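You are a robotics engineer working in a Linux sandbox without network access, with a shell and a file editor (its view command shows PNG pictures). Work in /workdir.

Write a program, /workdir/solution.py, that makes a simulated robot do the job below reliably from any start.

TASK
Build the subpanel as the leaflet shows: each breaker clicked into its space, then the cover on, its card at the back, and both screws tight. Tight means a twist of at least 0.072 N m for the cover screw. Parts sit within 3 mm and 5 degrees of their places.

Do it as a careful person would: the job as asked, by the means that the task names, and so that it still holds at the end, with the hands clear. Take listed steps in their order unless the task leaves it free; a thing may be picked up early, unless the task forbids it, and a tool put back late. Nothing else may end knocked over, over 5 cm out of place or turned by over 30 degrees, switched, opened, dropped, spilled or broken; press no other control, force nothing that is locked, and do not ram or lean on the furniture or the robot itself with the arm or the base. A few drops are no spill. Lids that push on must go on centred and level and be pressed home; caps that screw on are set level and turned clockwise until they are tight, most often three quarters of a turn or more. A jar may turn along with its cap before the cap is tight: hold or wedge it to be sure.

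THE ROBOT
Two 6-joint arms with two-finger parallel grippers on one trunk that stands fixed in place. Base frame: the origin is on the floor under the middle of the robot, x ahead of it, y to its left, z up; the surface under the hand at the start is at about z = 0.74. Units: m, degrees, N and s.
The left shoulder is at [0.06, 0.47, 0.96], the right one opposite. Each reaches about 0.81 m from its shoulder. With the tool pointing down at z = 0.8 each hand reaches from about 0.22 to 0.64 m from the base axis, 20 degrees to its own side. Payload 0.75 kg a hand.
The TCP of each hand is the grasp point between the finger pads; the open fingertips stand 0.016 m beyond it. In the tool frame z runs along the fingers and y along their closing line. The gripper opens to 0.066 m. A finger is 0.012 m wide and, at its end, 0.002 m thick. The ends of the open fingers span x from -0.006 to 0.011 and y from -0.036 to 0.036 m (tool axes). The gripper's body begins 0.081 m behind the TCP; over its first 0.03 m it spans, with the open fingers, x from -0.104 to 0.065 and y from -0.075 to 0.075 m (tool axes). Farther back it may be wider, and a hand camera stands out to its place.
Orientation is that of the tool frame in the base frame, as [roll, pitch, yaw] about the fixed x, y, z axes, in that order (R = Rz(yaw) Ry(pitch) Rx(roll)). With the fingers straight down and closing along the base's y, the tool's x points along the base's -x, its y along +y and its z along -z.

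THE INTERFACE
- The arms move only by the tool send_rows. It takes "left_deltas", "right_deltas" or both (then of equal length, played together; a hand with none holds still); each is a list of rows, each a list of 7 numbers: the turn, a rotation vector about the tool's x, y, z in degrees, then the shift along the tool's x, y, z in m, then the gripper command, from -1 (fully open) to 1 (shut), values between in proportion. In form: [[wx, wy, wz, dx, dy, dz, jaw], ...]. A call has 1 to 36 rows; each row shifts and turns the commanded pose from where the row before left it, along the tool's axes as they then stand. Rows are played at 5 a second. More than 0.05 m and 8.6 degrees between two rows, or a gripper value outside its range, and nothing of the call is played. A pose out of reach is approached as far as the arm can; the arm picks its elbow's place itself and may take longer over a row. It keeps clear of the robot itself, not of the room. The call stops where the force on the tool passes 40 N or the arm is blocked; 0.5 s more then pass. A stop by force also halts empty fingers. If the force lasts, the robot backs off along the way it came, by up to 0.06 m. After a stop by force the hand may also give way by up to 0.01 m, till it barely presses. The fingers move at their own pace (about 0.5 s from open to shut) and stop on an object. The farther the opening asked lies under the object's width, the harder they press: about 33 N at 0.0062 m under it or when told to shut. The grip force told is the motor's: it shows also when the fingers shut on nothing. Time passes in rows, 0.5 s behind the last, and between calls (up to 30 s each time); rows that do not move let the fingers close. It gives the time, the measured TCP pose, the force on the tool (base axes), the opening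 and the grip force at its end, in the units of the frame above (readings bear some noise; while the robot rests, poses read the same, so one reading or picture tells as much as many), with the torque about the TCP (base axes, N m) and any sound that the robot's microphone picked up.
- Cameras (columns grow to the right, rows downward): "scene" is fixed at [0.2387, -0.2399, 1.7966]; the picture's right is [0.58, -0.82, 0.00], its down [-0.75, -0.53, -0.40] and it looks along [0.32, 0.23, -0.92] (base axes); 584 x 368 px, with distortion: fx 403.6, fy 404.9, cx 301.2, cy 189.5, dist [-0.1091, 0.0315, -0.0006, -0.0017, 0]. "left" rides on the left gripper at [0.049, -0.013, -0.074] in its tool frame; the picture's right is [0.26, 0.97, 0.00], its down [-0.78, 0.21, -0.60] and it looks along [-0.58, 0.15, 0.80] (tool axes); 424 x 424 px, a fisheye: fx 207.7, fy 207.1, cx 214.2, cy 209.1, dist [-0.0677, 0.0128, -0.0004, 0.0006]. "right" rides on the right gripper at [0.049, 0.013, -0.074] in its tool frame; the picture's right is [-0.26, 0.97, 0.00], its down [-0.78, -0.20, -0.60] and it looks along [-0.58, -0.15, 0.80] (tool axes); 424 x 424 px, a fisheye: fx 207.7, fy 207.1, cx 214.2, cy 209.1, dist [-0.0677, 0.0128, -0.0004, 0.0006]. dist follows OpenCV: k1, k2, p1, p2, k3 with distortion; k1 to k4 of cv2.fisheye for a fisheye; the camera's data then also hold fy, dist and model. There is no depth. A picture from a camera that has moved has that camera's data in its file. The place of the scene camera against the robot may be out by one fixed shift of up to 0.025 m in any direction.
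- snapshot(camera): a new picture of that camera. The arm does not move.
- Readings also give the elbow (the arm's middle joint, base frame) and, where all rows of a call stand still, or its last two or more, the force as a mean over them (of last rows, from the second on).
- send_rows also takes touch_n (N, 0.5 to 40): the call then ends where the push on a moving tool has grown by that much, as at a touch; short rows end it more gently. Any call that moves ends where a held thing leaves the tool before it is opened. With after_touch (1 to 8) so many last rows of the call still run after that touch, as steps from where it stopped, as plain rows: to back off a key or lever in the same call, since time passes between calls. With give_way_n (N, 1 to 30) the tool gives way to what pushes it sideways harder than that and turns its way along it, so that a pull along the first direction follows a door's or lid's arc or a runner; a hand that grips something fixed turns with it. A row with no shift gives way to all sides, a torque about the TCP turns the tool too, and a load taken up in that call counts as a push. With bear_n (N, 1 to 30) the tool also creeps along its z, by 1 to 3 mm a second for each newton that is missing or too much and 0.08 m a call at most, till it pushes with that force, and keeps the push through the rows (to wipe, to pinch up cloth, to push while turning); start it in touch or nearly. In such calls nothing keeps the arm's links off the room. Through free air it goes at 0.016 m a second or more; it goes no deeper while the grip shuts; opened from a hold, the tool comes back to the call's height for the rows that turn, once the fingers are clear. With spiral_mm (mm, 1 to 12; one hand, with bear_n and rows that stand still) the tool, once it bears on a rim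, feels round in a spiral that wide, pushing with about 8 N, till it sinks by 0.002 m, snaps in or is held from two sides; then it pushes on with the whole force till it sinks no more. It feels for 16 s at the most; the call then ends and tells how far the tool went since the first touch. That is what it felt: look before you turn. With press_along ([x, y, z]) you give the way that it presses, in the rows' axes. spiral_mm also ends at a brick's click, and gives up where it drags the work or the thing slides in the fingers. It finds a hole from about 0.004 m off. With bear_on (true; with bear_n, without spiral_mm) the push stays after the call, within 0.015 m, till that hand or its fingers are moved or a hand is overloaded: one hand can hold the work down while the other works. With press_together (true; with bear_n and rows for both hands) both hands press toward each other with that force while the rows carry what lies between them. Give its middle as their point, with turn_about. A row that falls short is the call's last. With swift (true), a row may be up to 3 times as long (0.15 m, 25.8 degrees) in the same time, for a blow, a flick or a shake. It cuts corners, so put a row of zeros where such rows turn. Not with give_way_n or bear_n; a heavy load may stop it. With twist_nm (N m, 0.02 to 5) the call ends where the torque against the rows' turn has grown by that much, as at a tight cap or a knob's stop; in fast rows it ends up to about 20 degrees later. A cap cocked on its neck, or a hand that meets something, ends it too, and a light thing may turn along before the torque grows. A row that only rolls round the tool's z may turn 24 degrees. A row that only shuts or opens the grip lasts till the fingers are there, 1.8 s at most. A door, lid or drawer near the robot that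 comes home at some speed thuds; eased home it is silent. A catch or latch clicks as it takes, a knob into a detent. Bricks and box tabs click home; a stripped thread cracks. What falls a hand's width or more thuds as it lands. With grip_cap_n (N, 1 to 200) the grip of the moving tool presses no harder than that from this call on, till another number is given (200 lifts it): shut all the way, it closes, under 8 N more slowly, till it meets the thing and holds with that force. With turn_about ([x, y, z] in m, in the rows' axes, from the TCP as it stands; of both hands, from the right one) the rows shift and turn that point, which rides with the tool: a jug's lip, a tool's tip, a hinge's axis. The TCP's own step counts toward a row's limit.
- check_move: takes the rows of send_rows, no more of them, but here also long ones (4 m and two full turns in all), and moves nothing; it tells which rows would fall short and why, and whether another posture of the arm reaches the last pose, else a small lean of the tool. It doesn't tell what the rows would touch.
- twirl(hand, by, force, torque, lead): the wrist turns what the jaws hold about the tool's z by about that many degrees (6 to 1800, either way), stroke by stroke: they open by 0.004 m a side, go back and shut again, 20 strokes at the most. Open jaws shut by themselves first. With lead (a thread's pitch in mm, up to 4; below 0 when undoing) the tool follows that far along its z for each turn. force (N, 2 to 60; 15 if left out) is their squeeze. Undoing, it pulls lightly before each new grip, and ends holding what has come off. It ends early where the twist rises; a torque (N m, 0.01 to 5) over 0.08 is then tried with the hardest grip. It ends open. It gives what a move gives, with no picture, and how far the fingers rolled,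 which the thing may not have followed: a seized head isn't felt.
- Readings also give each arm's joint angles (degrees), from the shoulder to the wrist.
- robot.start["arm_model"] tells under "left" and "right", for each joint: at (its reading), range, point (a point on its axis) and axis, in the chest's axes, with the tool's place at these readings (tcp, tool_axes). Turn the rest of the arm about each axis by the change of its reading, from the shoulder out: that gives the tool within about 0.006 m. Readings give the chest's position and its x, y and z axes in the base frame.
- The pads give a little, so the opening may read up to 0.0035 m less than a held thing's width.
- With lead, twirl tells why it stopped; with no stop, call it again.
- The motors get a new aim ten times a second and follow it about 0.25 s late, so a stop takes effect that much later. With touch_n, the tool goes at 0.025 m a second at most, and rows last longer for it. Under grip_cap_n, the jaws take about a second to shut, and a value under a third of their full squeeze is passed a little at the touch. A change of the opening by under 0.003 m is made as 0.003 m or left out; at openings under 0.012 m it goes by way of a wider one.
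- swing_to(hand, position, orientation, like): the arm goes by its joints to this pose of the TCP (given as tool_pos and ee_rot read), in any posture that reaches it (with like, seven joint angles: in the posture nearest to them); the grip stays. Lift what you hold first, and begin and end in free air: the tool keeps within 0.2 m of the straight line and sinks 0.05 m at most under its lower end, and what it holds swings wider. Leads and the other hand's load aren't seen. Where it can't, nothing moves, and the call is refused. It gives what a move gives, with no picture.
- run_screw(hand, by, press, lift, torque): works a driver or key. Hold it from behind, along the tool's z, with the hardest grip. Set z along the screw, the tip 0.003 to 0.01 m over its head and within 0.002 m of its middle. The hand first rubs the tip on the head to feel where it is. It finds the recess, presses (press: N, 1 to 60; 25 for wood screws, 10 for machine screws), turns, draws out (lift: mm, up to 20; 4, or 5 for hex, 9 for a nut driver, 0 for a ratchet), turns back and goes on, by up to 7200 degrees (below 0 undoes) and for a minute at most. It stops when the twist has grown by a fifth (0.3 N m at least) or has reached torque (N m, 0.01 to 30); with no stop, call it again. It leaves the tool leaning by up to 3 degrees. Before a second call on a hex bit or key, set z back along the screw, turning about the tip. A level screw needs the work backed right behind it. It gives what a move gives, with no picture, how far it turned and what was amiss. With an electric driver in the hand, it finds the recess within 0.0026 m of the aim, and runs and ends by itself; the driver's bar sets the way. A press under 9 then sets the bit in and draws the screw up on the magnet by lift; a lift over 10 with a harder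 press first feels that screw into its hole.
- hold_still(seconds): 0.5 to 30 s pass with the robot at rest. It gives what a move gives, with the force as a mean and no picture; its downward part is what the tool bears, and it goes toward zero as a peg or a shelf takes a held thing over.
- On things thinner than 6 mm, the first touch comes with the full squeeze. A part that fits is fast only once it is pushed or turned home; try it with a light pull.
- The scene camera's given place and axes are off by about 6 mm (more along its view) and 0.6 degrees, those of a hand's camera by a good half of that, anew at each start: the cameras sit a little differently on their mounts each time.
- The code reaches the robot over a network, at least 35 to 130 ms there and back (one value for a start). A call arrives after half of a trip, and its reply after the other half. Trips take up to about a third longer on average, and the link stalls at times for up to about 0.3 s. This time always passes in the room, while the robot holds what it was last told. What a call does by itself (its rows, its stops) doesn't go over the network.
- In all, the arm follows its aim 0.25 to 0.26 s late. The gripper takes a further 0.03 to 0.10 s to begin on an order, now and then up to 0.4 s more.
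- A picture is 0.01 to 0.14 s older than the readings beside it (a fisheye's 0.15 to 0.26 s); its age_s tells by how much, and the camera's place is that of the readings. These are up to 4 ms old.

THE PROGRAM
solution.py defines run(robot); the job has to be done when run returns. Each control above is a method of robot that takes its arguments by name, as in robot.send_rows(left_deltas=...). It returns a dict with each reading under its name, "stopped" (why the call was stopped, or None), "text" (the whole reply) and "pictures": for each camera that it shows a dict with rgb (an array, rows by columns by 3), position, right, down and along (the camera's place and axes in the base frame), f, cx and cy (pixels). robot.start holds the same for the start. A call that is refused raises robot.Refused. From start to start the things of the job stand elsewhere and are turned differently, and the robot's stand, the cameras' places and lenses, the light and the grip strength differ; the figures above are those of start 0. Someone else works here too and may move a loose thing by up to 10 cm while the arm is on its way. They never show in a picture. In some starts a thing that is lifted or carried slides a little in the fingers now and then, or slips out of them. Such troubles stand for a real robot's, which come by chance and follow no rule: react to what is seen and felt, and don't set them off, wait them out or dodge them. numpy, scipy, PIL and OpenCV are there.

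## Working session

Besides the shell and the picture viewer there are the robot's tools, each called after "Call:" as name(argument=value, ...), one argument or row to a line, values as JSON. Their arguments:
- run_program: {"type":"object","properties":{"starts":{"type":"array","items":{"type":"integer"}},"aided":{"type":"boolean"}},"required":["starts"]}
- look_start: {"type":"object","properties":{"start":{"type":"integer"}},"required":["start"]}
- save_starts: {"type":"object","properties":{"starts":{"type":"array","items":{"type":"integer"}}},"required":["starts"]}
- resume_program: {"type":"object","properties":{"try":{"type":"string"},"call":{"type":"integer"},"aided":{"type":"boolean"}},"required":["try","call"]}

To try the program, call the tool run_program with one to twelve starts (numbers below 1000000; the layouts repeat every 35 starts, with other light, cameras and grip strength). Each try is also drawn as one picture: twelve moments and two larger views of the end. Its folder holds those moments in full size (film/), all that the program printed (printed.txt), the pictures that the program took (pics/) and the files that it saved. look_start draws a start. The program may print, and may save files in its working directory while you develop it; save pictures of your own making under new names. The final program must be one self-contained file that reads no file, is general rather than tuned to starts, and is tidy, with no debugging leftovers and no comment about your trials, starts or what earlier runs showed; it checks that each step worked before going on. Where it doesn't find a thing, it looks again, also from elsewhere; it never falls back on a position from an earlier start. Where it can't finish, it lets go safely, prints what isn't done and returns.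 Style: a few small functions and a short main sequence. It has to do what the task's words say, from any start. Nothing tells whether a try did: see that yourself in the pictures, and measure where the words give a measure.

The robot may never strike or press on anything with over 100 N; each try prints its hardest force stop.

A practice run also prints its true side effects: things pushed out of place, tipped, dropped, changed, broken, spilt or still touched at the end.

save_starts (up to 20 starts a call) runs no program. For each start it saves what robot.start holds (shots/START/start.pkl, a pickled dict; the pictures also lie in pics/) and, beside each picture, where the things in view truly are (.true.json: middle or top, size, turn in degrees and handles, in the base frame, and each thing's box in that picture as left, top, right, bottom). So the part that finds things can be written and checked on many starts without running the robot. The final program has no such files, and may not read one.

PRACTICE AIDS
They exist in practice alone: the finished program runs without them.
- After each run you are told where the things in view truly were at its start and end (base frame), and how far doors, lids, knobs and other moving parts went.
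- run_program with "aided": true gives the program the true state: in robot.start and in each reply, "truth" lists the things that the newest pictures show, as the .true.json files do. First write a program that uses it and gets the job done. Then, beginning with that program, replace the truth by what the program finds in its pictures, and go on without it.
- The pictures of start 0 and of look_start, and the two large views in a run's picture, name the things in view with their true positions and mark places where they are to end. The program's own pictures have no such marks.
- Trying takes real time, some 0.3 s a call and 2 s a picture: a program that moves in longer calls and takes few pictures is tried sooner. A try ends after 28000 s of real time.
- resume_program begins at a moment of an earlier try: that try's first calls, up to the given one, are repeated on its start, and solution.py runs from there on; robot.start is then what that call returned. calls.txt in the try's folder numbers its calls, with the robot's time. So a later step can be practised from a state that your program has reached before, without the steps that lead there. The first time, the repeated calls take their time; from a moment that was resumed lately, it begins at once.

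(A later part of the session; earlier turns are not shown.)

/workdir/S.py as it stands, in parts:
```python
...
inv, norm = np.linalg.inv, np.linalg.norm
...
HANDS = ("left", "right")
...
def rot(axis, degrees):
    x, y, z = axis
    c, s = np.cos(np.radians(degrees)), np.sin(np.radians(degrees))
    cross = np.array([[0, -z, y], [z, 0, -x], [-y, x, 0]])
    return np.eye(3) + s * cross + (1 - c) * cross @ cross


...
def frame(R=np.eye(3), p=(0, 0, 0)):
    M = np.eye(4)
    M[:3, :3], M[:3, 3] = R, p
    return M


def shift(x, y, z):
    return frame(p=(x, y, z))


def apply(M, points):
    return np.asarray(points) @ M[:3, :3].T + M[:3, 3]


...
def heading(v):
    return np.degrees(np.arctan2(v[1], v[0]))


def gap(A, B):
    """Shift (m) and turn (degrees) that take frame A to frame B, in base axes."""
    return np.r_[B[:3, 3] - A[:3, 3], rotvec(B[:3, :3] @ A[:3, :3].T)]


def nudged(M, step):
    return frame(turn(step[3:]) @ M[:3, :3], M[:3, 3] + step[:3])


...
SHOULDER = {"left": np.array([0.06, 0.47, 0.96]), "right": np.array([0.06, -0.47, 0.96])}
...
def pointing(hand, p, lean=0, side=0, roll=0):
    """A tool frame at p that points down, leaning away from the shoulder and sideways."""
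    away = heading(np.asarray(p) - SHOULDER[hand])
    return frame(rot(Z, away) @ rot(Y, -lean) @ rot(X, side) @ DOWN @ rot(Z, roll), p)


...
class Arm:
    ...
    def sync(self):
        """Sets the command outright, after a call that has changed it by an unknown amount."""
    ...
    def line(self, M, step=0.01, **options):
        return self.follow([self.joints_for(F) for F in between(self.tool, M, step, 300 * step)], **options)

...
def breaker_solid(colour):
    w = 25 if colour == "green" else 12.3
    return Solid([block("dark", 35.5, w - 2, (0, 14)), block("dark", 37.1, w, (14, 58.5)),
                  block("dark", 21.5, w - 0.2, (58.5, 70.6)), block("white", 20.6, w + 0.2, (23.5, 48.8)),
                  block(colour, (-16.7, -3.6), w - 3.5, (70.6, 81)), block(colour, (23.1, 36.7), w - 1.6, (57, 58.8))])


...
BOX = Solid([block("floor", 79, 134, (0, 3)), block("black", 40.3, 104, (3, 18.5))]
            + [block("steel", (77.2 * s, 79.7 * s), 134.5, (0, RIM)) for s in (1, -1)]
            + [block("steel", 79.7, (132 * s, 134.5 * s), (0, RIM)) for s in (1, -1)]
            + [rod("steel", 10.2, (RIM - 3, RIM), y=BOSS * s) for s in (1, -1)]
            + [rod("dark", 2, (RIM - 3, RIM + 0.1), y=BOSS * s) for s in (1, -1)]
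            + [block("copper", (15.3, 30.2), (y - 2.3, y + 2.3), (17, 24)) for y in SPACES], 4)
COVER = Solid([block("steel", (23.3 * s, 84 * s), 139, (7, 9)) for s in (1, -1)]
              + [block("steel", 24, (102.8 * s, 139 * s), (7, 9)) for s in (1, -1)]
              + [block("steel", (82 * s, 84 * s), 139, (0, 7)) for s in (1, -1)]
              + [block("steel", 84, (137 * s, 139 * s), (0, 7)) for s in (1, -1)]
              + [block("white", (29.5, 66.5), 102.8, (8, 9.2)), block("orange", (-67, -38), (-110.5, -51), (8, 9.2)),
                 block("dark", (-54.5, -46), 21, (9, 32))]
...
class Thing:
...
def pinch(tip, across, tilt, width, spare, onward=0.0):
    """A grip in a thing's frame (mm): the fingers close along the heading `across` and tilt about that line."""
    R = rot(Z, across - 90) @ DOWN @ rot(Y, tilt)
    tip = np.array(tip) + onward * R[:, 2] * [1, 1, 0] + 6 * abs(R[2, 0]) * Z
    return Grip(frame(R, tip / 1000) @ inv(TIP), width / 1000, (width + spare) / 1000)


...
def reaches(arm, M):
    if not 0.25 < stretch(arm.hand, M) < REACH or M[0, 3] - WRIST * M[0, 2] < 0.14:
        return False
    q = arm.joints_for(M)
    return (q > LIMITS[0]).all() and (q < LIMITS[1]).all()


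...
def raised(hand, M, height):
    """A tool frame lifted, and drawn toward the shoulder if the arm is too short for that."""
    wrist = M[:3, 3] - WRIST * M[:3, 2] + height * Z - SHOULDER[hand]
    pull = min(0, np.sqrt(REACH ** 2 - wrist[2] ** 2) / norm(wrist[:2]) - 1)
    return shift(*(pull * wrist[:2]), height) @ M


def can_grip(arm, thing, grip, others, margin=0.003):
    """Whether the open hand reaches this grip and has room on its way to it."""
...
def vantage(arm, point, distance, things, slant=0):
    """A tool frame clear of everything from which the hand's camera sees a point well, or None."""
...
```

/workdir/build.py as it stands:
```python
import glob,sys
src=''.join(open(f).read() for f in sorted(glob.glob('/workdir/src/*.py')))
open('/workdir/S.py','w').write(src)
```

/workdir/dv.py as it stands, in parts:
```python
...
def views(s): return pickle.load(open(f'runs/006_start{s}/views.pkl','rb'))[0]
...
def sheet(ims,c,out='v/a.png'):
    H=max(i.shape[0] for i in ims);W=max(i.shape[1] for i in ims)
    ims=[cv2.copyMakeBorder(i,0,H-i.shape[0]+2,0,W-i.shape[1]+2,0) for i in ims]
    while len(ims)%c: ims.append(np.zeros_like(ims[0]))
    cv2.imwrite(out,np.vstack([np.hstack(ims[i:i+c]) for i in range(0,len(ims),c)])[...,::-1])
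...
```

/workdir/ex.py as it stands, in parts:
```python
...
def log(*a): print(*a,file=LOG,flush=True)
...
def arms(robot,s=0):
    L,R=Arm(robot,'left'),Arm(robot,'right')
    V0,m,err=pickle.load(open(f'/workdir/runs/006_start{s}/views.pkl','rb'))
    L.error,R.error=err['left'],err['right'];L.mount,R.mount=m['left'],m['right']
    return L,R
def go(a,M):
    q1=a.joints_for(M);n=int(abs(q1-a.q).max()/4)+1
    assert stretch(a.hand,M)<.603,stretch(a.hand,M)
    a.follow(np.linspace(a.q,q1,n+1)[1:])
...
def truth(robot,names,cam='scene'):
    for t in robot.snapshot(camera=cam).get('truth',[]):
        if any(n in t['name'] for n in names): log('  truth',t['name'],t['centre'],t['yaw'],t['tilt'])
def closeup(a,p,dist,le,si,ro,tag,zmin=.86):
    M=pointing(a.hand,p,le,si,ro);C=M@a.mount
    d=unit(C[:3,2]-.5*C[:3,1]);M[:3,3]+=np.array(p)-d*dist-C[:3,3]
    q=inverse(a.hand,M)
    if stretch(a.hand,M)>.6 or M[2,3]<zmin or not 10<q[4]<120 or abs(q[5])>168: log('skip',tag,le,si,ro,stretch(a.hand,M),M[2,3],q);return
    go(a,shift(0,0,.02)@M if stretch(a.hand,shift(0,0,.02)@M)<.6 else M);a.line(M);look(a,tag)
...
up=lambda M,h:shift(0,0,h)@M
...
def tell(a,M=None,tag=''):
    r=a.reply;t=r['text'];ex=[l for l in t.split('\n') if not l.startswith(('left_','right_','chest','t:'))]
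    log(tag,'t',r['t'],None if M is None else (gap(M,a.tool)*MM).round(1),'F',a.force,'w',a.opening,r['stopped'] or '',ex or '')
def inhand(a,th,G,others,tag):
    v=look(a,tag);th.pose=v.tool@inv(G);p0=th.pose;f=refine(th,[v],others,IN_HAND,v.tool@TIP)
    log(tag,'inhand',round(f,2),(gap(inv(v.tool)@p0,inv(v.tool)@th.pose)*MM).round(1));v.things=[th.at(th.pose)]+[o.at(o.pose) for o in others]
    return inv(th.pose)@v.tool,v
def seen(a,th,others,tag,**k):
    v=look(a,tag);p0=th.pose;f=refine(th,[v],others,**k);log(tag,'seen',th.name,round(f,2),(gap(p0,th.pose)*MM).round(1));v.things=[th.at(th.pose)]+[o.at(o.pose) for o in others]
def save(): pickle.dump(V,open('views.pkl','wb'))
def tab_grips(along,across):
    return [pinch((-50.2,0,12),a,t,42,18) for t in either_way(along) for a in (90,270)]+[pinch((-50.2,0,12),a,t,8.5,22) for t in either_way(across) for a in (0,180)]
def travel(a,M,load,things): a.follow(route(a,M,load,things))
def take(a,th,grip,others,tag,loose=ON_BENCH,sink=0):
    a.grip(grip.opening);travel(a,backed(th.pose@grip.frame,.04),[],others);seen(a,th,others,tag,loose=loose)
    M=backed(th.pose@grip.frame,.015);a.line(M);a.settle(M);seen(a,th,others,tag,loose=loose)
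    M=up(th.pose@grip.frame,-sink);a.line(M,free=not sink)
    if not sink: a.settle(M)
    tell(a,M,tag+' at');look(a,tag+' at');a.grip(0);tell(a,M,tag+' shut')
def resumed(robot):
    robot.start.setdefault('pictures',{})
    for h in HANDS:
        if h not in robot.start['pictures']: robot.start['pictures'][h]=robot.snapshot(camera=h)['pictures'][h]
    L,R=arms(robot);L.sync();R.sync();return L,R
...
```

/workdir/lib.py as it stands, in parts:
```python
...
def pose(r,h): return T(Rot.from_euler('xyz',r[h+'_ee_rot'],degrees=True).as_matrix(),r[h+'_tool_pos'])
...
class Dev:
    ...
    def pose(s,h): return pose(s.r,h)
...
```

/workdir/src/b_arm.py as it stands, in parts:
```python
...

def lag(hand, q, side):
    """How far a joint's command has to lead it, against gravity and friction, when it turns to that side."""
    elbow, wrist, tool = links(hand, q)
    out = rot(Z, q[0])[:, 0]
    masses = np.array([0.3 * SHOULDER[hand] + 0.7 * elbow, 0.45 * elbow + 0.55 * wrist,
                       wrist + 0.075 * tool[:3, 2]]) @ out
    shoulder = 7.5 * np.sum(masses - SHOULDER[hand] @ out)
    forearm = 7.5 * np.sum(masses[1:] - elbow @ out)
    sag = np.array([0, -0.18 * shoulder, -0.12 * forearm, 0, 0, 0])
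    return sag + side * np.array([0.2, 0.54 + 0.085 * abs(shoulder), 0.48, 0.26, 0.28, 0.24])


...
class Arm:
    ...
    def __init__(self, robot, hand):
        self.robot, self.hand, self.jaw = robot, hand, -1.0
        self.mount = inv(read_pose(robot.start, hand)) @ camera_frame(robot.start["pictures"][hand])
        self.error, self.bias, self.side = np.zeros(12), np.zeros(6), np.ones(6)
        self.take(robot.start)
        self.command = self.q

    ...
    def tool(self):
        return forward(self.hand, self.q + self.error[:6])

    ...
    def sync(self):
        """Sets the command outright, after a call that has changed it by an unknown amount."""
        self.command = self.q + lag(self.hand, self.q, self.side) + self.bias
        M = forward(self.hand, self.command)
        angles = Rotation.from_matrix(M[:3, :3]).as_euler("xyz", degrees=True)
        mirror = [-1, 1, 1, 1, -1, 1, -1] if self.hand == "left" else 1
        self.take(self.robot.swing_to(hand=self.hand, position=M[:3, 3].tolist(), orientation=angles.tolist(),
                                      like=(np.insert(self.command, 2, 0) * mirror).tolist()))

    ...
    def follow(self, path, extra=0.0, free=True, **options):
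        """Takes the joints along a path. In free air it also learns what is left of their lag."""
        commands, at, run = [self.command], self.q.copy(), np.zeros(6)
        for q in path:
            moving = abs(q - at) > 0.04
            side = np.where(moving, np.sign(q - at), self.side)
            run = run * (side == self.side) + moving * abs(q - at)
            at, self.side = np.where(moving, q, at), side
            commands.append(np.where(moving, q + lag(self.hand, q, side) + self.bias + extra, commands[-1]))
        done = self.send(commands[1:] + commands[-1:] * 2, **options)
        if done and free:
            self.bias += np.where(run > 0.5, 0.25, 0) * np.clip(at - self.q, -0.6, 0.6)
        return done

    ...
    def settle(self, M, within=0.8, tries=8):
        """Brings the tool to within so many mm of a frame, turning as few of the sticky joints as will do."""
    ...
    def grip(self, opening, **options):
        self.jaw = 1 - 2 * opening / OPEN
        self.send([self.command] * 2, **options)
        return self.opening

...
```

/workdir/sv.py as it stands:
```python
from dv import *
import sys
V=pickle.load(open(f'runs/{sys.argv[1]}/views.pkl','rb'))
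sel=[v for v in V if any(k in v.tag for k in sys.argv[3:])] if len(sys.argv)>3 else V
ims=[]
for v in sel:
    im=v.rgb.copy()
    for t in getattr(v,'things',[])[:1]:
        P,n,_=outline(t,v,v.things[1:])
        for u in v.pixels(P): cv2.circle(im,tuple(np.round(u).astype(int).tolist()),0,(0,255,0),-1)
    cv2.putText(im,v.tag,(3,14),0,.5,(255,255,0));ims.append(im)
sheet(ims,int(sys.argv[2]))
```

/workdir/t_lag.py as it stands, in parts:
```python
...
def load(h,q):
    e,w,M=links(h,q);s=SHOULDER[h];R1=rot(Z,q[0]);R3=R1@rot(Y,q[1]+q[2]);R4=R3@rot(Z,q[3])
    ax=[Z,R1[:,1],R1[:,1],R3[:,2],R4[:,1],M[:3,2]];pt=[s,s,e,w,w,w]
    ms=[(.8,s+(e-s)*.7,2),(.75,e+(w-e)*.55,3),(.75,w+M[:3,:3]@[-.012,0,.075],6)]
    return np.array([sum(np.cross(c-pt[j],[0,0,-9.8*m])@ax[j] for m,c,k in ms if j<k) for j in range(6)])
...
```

View /workdir/runs/013_start0/film.png

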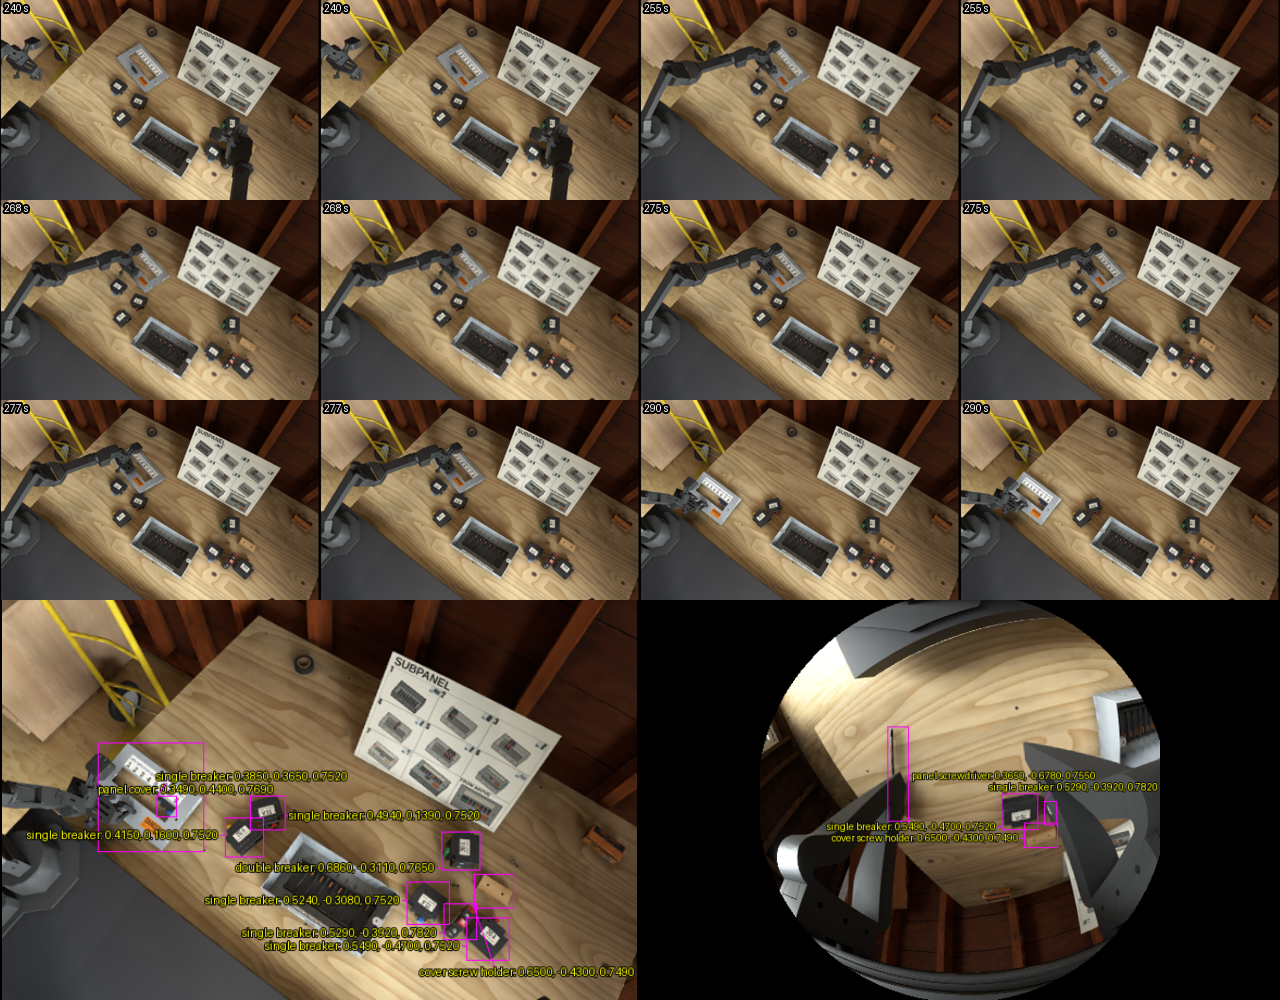

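```bash
cd /workdir; sed -i "s/'chest','t:'))\]/'chest','t:','left joints','right joints'))]/" ex.py; cat > solution.py <<'E'
import sys; sys.path.insert(0,'/workdir')
from ex import *
def run(robot):
    robot.start.setdefault('pictures',{})
    for h in HANDS:
        if h not in robot.start['pictures']: robot.start['pictures'][h]=robot.snapshot(camera=h)['pictures'][h]
    L,R=arms(robot);L.jaw=1;L.sync();M0=L.tool
    for dx in (0,-.04,-.08,-.12,-.16,-.2):
        M=shift(dx,.2,0)@M0;L.line(M,free=False);tell(L,M,'slid');log(' dist',norm((M[:3,3]-SHOULDER['left'])[:2]),L.q,L.q-L.command)
        for h in (.02,.05,.08,.04):
            L.line(up(M,h),free=False);tell(L,up(M,h),' up %.2f'%h);log('   ',L.q[1],L.q-L.command)
        L.line(M,free=False)
E
```

```text
(no output)
```

Call:
resume_program(
  try="013_start0",
  call=131,
)

```text
start 0: the program ran to its end; ended at 343 s after 39 calls; force stops 0; side effects: sub cover is still touched; picture: runs/014_start0/film.png
truly, at the start (base frame, m): panel cover middle [0.714, 0.253, 0.756], turned -107.0 degrees; double breaker middle [0.686, -0.311, 0.765], turned -64.0 degrees; single breaker middle [0.526, 0.136, 0.752], turned 10.0 degrees; single breaker middle [0.524, -0.308, 0.752], turned -4.0 degrees; single breaker middle [0.415, 0.16, 0.752], turned -102.0 degrees; single breaker middle [0.529, -0.392, 0.782], turned -98.0 degrees; single breaker middle [0.532, 0.278, 0.752], turned -2.0 degrees; single breaker middle [0.549, -0.47, 0.752], turned 169.0 degrees; panel screwdriver middle [0.465, -0.1, 0.755], turned -112.0 degrees; subpanel box middle [0.62, -0.1, 0.777], turned -90.0 degrees
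truly, at the end (base frame, m): panel cover middle [0.517, 0.457, 0.756], turned -107.0 degrees; double breaker middle [0.686, -0.311, 0.765], turned -64.0 degrees; single breaker middle [0.526, 0.136, 0.752], turned 10.0 degrees; single breaker middle [0.524, -0.308, 0.752], turned -4.0 degrees; single breaker middle [0.415, 0.16, 0.752], turned -102.0 degrees; single breaker middle [0.529, -0.392, 0.782], turned -98.0 degrees; single breaker middle [0.522, 0.263, 0.752], turned -4.0 degrees; single breaker middle [0.549, -0.47, 0.752], turned 169.0 degrees; panel screwdriver middle [0.365, -0.678, 0.755], turned 152.0 degrees; cover screw holder middle [0.65, -0.43, 0.749], turned -90.0 degrees
```

```bash
cd /workdir; cat runs/014_start0/log.txt
```

```text
slid t 278.6 [-2.4 -0.2 -1.7 -0.3  0.5 -0.4] F [-3.5 -1.1  1.7] w 0.0436  
 dist 0.6011473580333183 [  2.6796  51.0688  67.8383 -11.0224  41.4234  25.2446] [-0.061   0.3251  1.0753 -0.3457  0.0952  0.6172]
 up 0.02 t 280.2 [ -4.8   0.3 -11.5   0.1   1.3  -0.3] F [ 2.8  0.1 -8.3] w 0.0436  
    49.88139886870945 [ 0.2257  3.7753  1.1489 -0.1093 -0.145   0.5035]
 up 0.05 t 282.4 [-2.4  0.6 -7.7  0.4  1.2 -0.1] F [11.4  1.  -6.7] w 0.0436  
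    46.97149298869561 [ 0.1417  3.682   0.5311  0.347   0.3433 -0.1055]
 up 0.08 t 284.3 [ -3.3   0.8 -11.1  -0.2   1.6   0.1] F [ 4.4  0.6 -8.2] w 0.0436  
    44.82423826023414 [-0.06    3.9761  0.5637  0.2258  0.5337  0.192 ]
 up 0.04 t 286.1 [-3.5 -1.7 -8.4  0.1  1.3 -0.2] F [ 1.4  1.  -2. ] w 0.0436  
    47.83725679579376 [ 0.0072  1.099  -0.2367  0.5613  0.9403 -0.4736]
slid t 289.8 [-0.8  1.8 -1.5 -0.5  0.3  0.6] F [ 9.3  0.4 -3.5] w 0.0436  
 dist 0.561150377391921 [  3.0557  44.1335  81.9587 -12.6339  34.0681  26.6536] [ 0.0948  2.8472 -0.1319 -0.2282  0.4356 -0.3243]
 up 0.02 t 291.4 [ -4.5   0.5 -11.6   0.1   1.7  -0.2] F [-0.6 -0.3 -7.5] w 0.0436  
    42.980024918075095 [0.244  3.9426 0.5491 0.0424 0.4702 0.168 ]
 up 0.05 t 293.4 [ -4.5  -0.1 -11.6   0.2   1.7  -0.4] F [-0.7 -0.1 -8.8] w 0.0436  
    39.73681755585646 [0.1524 3.8127 0.7585 0.1371 0.3629 0.2661]
 up 0.08 t 295.5 [ -4.2   2.1 -12.2   0.3   1.6  -0.1] F [ 0.2  0.1 -7.8] w 0.0436  
    36.88490968449214 [-0.0824  3.7367  1.0299  0.254   0.0153  0.1375]
 up 0.04 t 297.3 [-4.5 -1.4 -8.9 -0.2  1.2 -0.1] F [ 1.9  0.8 -1.3] w 0.0436  
    40.254829879476986 [ 0.0675  0.8916  0.3051  0.1546  0.3788 -0.2203]
slid t 301.0 [-1.5  1.5 -1.6 -0.4  0.3  0.4] F [ 7.9  0.  -4.3] w 0.0436  
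 dist 0.5211538602214821 [  3.3146  38.1147  94.2653 -14.9781  28.0382  29.8582] [ 0.0946  2.6263 -0.0098 -0.3239  0.4184  0.0469]
 up 0.02 t 302.6 [-5.   0.3 -9.6  0.1  1.6 -0.2] F [ 0.   0.1 -8.4] w 0.0436  
    36.51635915861347 [0.2264 3.4797 0.8256 0.1518 0.2962 0.1117]
 up 0.05 t 304.4 [-4.6  0.6 -7.7  0.2  1.5 -0.3] F [ 2.7 -0.2 -8.1] w 0.0436  
    32.77829247878096 [0.2117 3.1677 0.955  0.2721 0.3487 0.1386]
 up 0.08 t 306.3 [ -5.5  -0.6 -10.2   0.2   1.6  -0.4] F [ 0.9  0.7 -7.9] w 0.0436  
    29.756332780741687 [0.1133 3.2412 1.303  0.0254 0.0917 0.352 ]
 up 0.04 t 308.1 [-4.7  1.6 -8.2 -0.   0.9  0. ] F [ 1.4 -0.3 -1.6] w 0.0436  
    33.783010414352105 [0.0239 0.7408 0.5039 0.0706 0.0011 0.1471]
slid t 311.8 [-1.4  1.7 -1.9 -0.4  0.4  0.5] F [ 6.8  0.1 -4.7] w 0.0436  
 dist 0.4811579221008513 [  3.6516  32.9074 105.0273 -18.0861  22.7707  33.467 ] [ 0.1225  2.5493 -0.1151 -0.3375  0.4561 -0.03  ]
 up 0.02 t 313.4 [-3.7  0.4 -7.5  0.1  1.3 -0.4] F [ 0.   0.2 -9.3] w 0.0436  
    30.89956642693329 [0.2663 3.2326 0.6516 0.1031 0.3025 0.39  ]
 up 0.05 t 315.4 [-3.1 -0.3 -6.6  0.3  1.1 -0.5] F [-0.1  0.5 -8.1] w 0.0436  
    26.919960302293255 [0.1079 3.0346 0.7939 0.1944 0.1158 0.3331]
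 up 0.08 t 317.2 [-3.7  1.3 -7.2  0.1  1.5 -0. ] F [-0.3  0.1 -8.1] w 0.0436  
    23.499999164056664 [-0.0722  3.0541  0.7848  0.2445  0.4328 -0.0338]
 up 0.04 t 319.1 [-4.  -0.  -5.2 -0.   1.3 -0.3] F [ 1.8  0.5 -1.3] w 0.0436  
    27.925401162959453 [ 0.2461  0.6036 -0.1355  0.4931  1.0538 -0.2282]
slid t 322.7 [-0.7  1.4 -1.6 -0.3  0.6  0.6] F [ 6.6  0.5 -4.3] w 0.0436  
 dist 0.44116272052051914 [  3.9297  28.166  114.641  -21.6956  18.353   37.5895] [ 0.0255  2.4774 -0.4788  0.5815  0.8125 -1.0652]
 up 0.02 t 324.4 [-6.   0.7 -9.  -0.   1.6 -0.1] F [ 4.3  0.6 -9. ] w 0.0436  
    25.860291086298226 [0.3443 3.152  0.0507 0.0965 0.1095 0.0799]
 up 0.05 t 326.2 [-3.4  0.7 -6.9  0.1  1.3 -0.1] F [-0.1  0.3 -8.8] w 0.0436  
    21.477580516103938 [ 0.2587  2.9706  0.721   0.3045  0.2259 -0.076 ]
 up 0.08 t 328.1 [-3.7  0.1 -7.2  0.   1.3 -0.2] F [-0.9  0.3 -9.2] w 0.0436  
    17.54458777853987 [ 0.2286  2.8696  0.9633 -0.1192  0.0868  0.3614]
 up 0.04 t 329.9 [-3.3 -1.6 -4.7 -0.2  1.  -0.3] F [ 0.2 -0.8 -0.1] w 0.0436  
    22.511700879618473 [ 0.1199  0.5441 -0.0748 -0.0297  0.7192  0.1759]
slid t 333.6 [-3.3  1.7 -1.6 -0.1  0.5  0.6] F [ 6.5  0.4 -5.4] w 0.0436  
 dist 0.4011684757726141 [  4.3973  23.3829 124.5803 -28.5716  13.6218  45.3263] [ 0.0284  2.0195  0.1245  0.8385  0.3664 -1.162 ]
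 up 0.02 t 335.2 [-4.4  0.1 -4.5  0.   1.1 -0. ] F [-0.6 -0.6 -9.4] w 0.0436  
    20.454604646689333 [ 0.225   2.4286  0.9496  0.5208  0.1333 -0.4803]
 up 0.05 t 337.0 [-3.6  0.3 -5.5  0.3  1.1 -0.4] F [ 0.7  0.4 -9.4] w 0.0436  
    15.895374350148487 [ 0.1314  2.5814  0.881   0.7752 -0.0081 -0.3352]
 up 0.08 t 338.8 [-3.   2.2 -5.5 -0.   1.4 -0.2] F [ 0.4 -0.4 -8.9] w 0.0436  
    11.69678791175327 [ 0.2382  2.6789  0.6246 -0.1515  0.5599  0.6399]
 up 0.04 t 340.7 [-4.3  1.2 -3.4 -0.   1.1  0. ] F [ 1.5 -0.3 -0.8] w 0.0436  
    17.043862022156127 [ 0.4172  0.2173  0.0133  0.8118  0.8836 -0.5955]
```

```bash
cd /workdir
python3 - <<'E'
import re
p='/workdir/src/b_arm.py';s=open(p).read()
s=s.replace('''def lag(hand, q, side):''','''def lag(hand, q, side, load):''')
s=s.replace('''    shoulder = 7.5 * np.sum(masses - SHOULDER[hand] @ out)
''','''    shoulder = np.array([7.5, 7.5, 7.5 + 2 * load]) @ (masses - SHOULDER[hand] @ out)
''')
s=s.replace("self.robot, self.hand, self.jaw = robot, hand, -1.0","self.robot, self.hand, self.jaw, self.load = robot, hand, -1.0, 0.0")
s=s.replace("lag(self.hand, self.q, self.side)","lag(self.hand, self.q, self.side, self.load)").replace("lag(self.hand, q, side)","lag(self.hand, q, side, self.load)")
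open(p,'w').write(s)
E
python3 build.py
cat > solution.py <<'E'
import sys; sys.path.insert(0,'/workdir')
from ex import *
def run(robot):
    L,R=resumed(robot)
    old=pickle.load(open('/workdir/v/things.pkl','rb'))[0]
    br=[Thing(t.name,breaker_solid(t.name),t.pose) for t in old[1:8]]
    box=Thing('box',BOX,frame(rot(Z,2),[.4151,-.1061,.74]));cover=Thing('cover',COVER,old[0].pose)
    W=frame(np.eye(3),[.30,-.08,.74])
    g=[g for g in [pinch((-78.5,0,52),a,t,2,36) for t in (0,) for a in (0,180)] if reaches(R,box.pose@g.frame) and reaches(R,W@g.frame)][0]
    take(R,box,g,br,'box');R.line(W@g.frame,.008,free=False);tell(R,W@g.frame,'dragged');R.line(nudged(W@g.frame,gap(R.tool,W@g.frame)),free=False);tell(R,W@g.frame,'dragged')
    box.pose=R.tool@inv(g.frame);box.pose=frame(rot(Z,heading(box.pose[:3,0])),[*box.pose[:2,3],.74])
    R.grip(g.opening);R.line(up(R.tool,.08));seen(R,box,br,'box there');truth(robot,['box'])
    travel(R,vantage(R,box.middle,.2,br+[box]),[],br+[box]);seen(R,box,br,'box there');log(box.pose)
    travel(R,pointing('right',[.4,-.5,1.0]),[],br+[box])
    others=br+[box]
    g=[g for g in tab_grips([20],[]) if can_grip(L,cover,g,others)][0]
    take(L,cover,g,others,'cover');M=shift(0,.2,0)@L.tool;L.line(M,free=False)
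    P=frame(rot(Z,-10),[.5,.45,.74]);L.line(P@g.frame,free=False);L.grip(g.opening);L.line(up(L.tool,.05));cover.pose=P;seen(L,cover,others,'put')
    T=box.pose@shift(0,0,.067)
    g=[g for g in tab_grips([],[25]) if can_grip(L,cover,g,others) and reaches(L,T@g.frame)];log([(x.frame[:3,0],x.frame[:3,2]) for x in g]);g=g[0]
    take(L,cover,g,others,'cover2');L.load=4.8;M=raised('left',L.tool,.06);L.line(M);tell(L,M)
    G,v=inhand(L,cover,g.frame,others,'lifted');truth(robot,['panel cover']);g=g._replace(frame=G)
    travel(L,up(T@G,.03),[(cover,g)],others);tell(L,up(T@G,.03));log(L.q-L.command);G,v=inhand(L,cover,G,others,'over');truth(robot,['panel cover','box'])
    L.line(up(T@G,.012));L.settle(up(T@G,.012));tell(L,up(T@G,.012));G,v=inhand(L,cover,G,others,'over');truth(robot,['panel cover','box'])
    for h in (6,3,0,-3,-6,-9,-12): M=up(T@G,h/1000);L.line(M,free=False);tell(L,M,'h%d'%h)
    L.load=0
    truth(robot,['panel cover','box']);L.grip(g.opening);L.line(up(L.tool,.06));cover.pose=T;seen(L,cover,others,'on');truth(robot,['panel cover','box'])
    travel(L,pointing('left',[.3,.5,1.0]),[],others)
    for p in (apply(T,[0,0,0]),apply(T,[0,-.12,0]),apply(T,[0,.1,0])):
        for le,si,ro in [(5,0,0),(25,0,0),(10,20,0),(10,-20,0),(15,0,90),(15,0,-90)]:
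            closeup(R,p,.17,le,si,ro,'covered',.86)
    go(R,pointing('right',[.4,-.4,.95]))
    save()
E
```

```text
(no output)
```

Call:
resume_program(
  try="010_start0",
  call=109,
  aided=true,
)

```text
start 0: the program ran to its end; ended at 500 s after 137 calls; force stops 0; side effects: none; picture: runs/015_start0/film.png
truly, at the start (base frame, m): panel cover middle [0.714, 0.253, 0.756], turned -107.0 degrees; double breaker middle [0.686, -0.311, 0.765], turned -64.0 degrees; single breaker middle [0.526, 0.136, 0.752], turned 10.0 degrees; single breaker middle [0.524, -0.308, 0.752], turned -4.0 degrees; single breaker middle [0.415, 0.16, 0.752], turned -102.0 degrees; single breaker middle [0.529, -0.392, 0.782], turned -98.0 degrees; single breaker middle [0.532, 0.278, 0.752], turned -2.0 degrees; single breaker middle [0.549, -0.47, 0.752], turned 169.0 degrees; panel screwdriver middle [0.465, -0.1, 0.755], turned -112.0 degrees; subpanel box middle [0.62, -0.1, 0.777], turned -90.0 degrees
truly, at the end (base frame, m): panel cover middle [0.302, -0.101, 0.826], turned -93.0 degrees; double breaker middle [0.686, -0.311, 0.765], turned -64.0 degrees; single breaker middle [0.526, 0.136, 0.752], turned 10.0 degrees; single breaker middle [0.524, -0.308, 0.752], turned -4.0 degrees; single breaker middle [0.415, 0.16, 0.752], turned -102.0 degrees; single breaker middle [0.529, -0.392, 0.782], turned -98.0 degrees; single breaker middle [0.512, 0.257, 0.752], turned -2.0 degrees; single breaker middle [0.549, -0.47, 0.752], turned 169.0 degrees; cover screw middle [0.61, -0.345, 0.743], turned 0.0 degrees; cover screw holder middle [0.65, -0.43, 0.749], turned -90.0 degrees; panel screwdriver middle [0.365, -0.678, 0.755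], turned 152.0 degrees; subpanel box middle [0.301, -0.092, 0.777], turned -93.0 degrees
```

```bash
cd /workdir; cat runs/015_start0/log.txt; tail -1 runs/015_start0/calls.txt
```

```text
box seen box 0.78 [ 0.8  0.3  0.   0.1 -0.2 -0.3]
box seen box 0.77 [ 0.2 -0.1  0.2 -0.1  0.  -0.1]
box at t 264.3 [ 0.7  0.2  0.9  0.4 -0.5  0.1] F [ 1.7  1.6 -2.2] w 0.0378  
box shut t 265.6 [-0.7  0.9  1.1  0.4 -0.3  0.3] F [ 1.9  3.6 -1.5] w 0.0029  
dragged t 269.7 [11.6 -7.3 -0.5 -0.3 -0.5 -2. ] F [10.4 -0.9  0.8] w 0.0029  
dragged t 271.3 [ 2.7 -2.  -0.7 -0.9  0.  -0.9] F [  7.5 -12.7   3.9] w 0.0029  
box there seen box 0.86 [ 0.9 -4.7 -0.   0.  -0.1 -1.4]
  truth subpanel box [0.301, -0.092, 0.777] -93.0 0
box there seen box 0.78 [-0.6 -0.2 -0.1  0.2  0.   0.1]
[[ 0.9993  0.0386 -0.0019  0.303 ]
 [-0.0386  0.9992 -0.0035 -0.0893]
 [ 0.0017  0.0036  1.      0.7398]
 [ 0.      0.      0.      1.    ]]
cover seen cover 0.83 [-1.9  1.3  0.3 -0.1  0.1  0. ]
cover seen cover 0.81 [-0.5 -0.3 -0.1  0.  -0.1 -0. ]
cover at t 305.0 [ 0.   0.7 -0.5 -0.1  0.6 -0. ] F [-1.9  0.6  0.6] w 0.0601  
cover shut t 306.4 [ 0.   0.4 -0.8 -0.2  0.7  0.1] F [-0.4 -0.2  3.9] w 0.0436  
put seen cover 0.8 [ 3.6  0.3  2.8 -0.  -0.3  0.3]
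[(array([-0.    , -0.9063,  0.4226]), array([-0.    , -0.4226, -0.9063])), (array([-0.    ,  0.9063, -0.4226]), array([ 0.    , -0.4226, -0.9063]))]
cover2 seen cover 0.8 [ 0.2 -0.7 -1.1 -0.1  0.  -0.3]
cover2 seen cover 0.76 [-0.1  0.2  0.3  0.1 -0.  -0. ]
cover2 at t 335.2 [ 0.5  0.1 -0.2 -1.1 -0.8  0.2] F [1.1 0.1 2.1] w 0.0306  
cover2 shut t 336.6 [-0.   0.6 -0.4 -1.1 -0.6  0.3] F [-3.7 -0.7  2.8] w 0.0115  
 t 338.9 [ 0.4  1.8  2.7  0.5 -0.3  0.2] F [ 2.9  0.5 -7.3] w 0.0115  
lifted inhand 0.77 [ 1.5  1.6  1.8 -0.4 -0.5  0.2]
  truth panel cover [0.507, 0.445, 0.819] -100.0 1
 t 345.8 [-2.6  2.6 -4.7  0.7  0.5 -0.1] F [ 0.4  0.1 -0.9] w 0.0115  
[ 0.0745  0.6635  0.6981  0.2379  0.1406 -0.4432]
over inhand 0.78 [-0.7  0.6 -1.9 -0.7 -0.8 -0.8]
  truth panel cover [0.299, -0.091, 0.848] -93.0 2
  truth subpanel box [0.301, -0.092, 0.777] -93.0 0
 t 352.4 [ 0.7  0.2 -0.2 -0.5  0.8 -0.1] F [-0.2 -0.6 -8.2] w 0.0115  
over inhand 0.8 [-0.1  0.1 -0.4 -0.1 -0.2 -0.2]
  truth panel cover [0.303, -0.095, 0.833] -93.0 1
  truth subpanel box [0.301, -0.092, 0.777] -93.0 0
h6 t 354.1 [-0.6 -1.1 -0.7  0.   0.1  0.1] F [-0.6  2.7  4. ] w 0.0115  
h3 t 355.4 [-0.6 -1.2  2.3 -0.1  0.1  0.1] F [-3.4  5.5  4.8] w 0.0115  
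h0 t 356.6 [-0.3 -1.7  5.  -0.3  0.2  0.1] F [-0.7  2.1  8. ] w 0.0115  
h-3 t 357.9 [-0.  -2.5  7.9 -0.6  0.1  0.2] F [ 0.3  2.1 10.9] w 0.0115  
h-6 t 359.3 [ 0.4 -3.1 11.  -0.9  0.1  0.1] F [-2.3  5.8 10.9] w 0.0115  
h-9 t 360.7 [ 0.4 -5.1 13.9 -1.5 -0.2  0.1] F [-1.3  4.2 16.2] w 0.0115  
h-12 t 362.2 [ 0.7 -6.2 17.6 -1.8 -0.3  0.1] F [-5.1  8.7 16. ] w 0.0119  
  truth panel cover [0.303, -0.101, 0.827] -93.0 3
  truth subpanel box [0.301, -0.092, 0.777] -93.0 0
on seen cover 0.77 [ 1.4 -5.   3.   1.1  0.2 -0.6]
  truth panel cover [0.302, -0.101, 0.826] -93.0 2
  truth subpanel box [0.301, -0.092, 0.777] -93.0 0
246 500.4 s send_rows
```

```bash
cd /workdir; python3 sv.py 015_start0 4 over on lifted cover2; cp v/a.png v/b.png; python3 - <<'E'
from dv import *
V=[v for v in pickle.load(open('runs/015_start0/views.pkl','rb')) if v.tag=='covered']
print(len(V));sheet([v.rgb for v in V[::2]][:8],4)
E
cat dims.py
```

```text
18
from dv import *
from scipy.spatial import cKDTree
import copy
def fitdims(make,dims,items,its=5,vs=(.0006,.2),sd=2.):
    """make(d,item_index)->Solid ; items: list of (pose, views, others)"""
    names=list(dims);d0=np.array([dims[n] for n in names],float);d=d0.copy();K=len(d)
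    poses=[it[0].copy() for it in items];Vs=[[copy.copy(v) for v in it[1]] for it in items]
    N=K+6*len(items)+6*sum(map(len,Vs));acc=np.zeros(N)
    sig=np.r_[[sd]*K,np.tile([.02,.02,.001,.2,.2,20],len(items)),np.tile([vs[0]]*3+[vs[1]]*3,sum(map(len,Vs)))]
    for it in range(its):
        Js,Ss=[],[];col=K+6*len(items);pix=4 if it==0 else 3;offs=np.arange(-pix,pix+.1,.5)
        for i,item in enumerate(items):
            s0=make(dict(zip(names,d)),i);sk=[make(dict(zip(names,d+.03*e)),i) for e in np.eye(K)];trees=[cKDTree(s.points) for s in sk]
            th=Thing('t',s0,poses[i])
            for v in Vs[i]:
                P,n,c=outline(th,v,list(item[2]))
                if len(P)>3:
                    uv=v.pixels(P);own=apply(inv(th.pose),P);J=np.zeros((len(P),N))
                    for k in range(K):
                        dist,j=trees[k].query(own);q=np.where(dist[:,None]<3e-4,sk[k].points[j],own);J[:,k]=((v.pixels(apply(th.pose,q))-uv)*n).sum(1)/.03
                    for k,e in enumerate(np.eye(6)*1e-4):
                        J[:,K+6*i+k]=((v.pixels(apply(nudged(th.pose,e),own))-uv)*n).sum(1)*1e4
                        w=copy.copy(v);w.camera=nudged(v.camera,e);J[:,col+k]=((w.pixels(P)-uv)*n).sum(1)*1e4
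                    Js.append(J);Ss.append(edge_strength(v,uv,n,c,offs)**2)
                col+=6
        J,S_=np.vstack(Js),np.vstack(Ss);dx=np.zeros(N)
        for w in np.geomspace(pix/2,1,20):
            b=S_*np.exp(-((offs-(J@dx)[:,None])/w)**2/2);f=b.sum(1)/(b.sum(1)+.4);W=J.T*f/w**2
            H=W@J+np.diag(sig**-2.);dx=np.linalg.solve(H,W@(b@offs/(b.sum(1)+1e-9))-acc/sig**2)
        acc+=dx;d+=dx[:K];col=K+6*len(items)
        for i in range(len(items)):
            poses[i]=nudged(poses[i],dx[K+6*i:K+6*i+6])
            for v in Vs[i]: v.camera=nudged(v.camera,dx[col:col+6]);col+=6
    sdv=np.sqrt(np.diag(np.linalg.inv(H)))
    print('found %.2f'%f.mean(),' '.join('%s=%.1f(%.1f)'%(n,a,s) for n,a,s in zip(names,d,sdv)))
    return dict(zip(names,d)),poses,Vs
def near(Vs,p,n=12):
    ok=[v for v in Vs if unit(p-v.camera[:3,3])@v.camera[:3,2]>.6 and trace(v,unit(p-v.camera[:3,3])[None],[])[1][0]<HIDDEN]
    return sorted(ok,key=lambda v:norm(p-v.camera[:3,3]))[:n]
```

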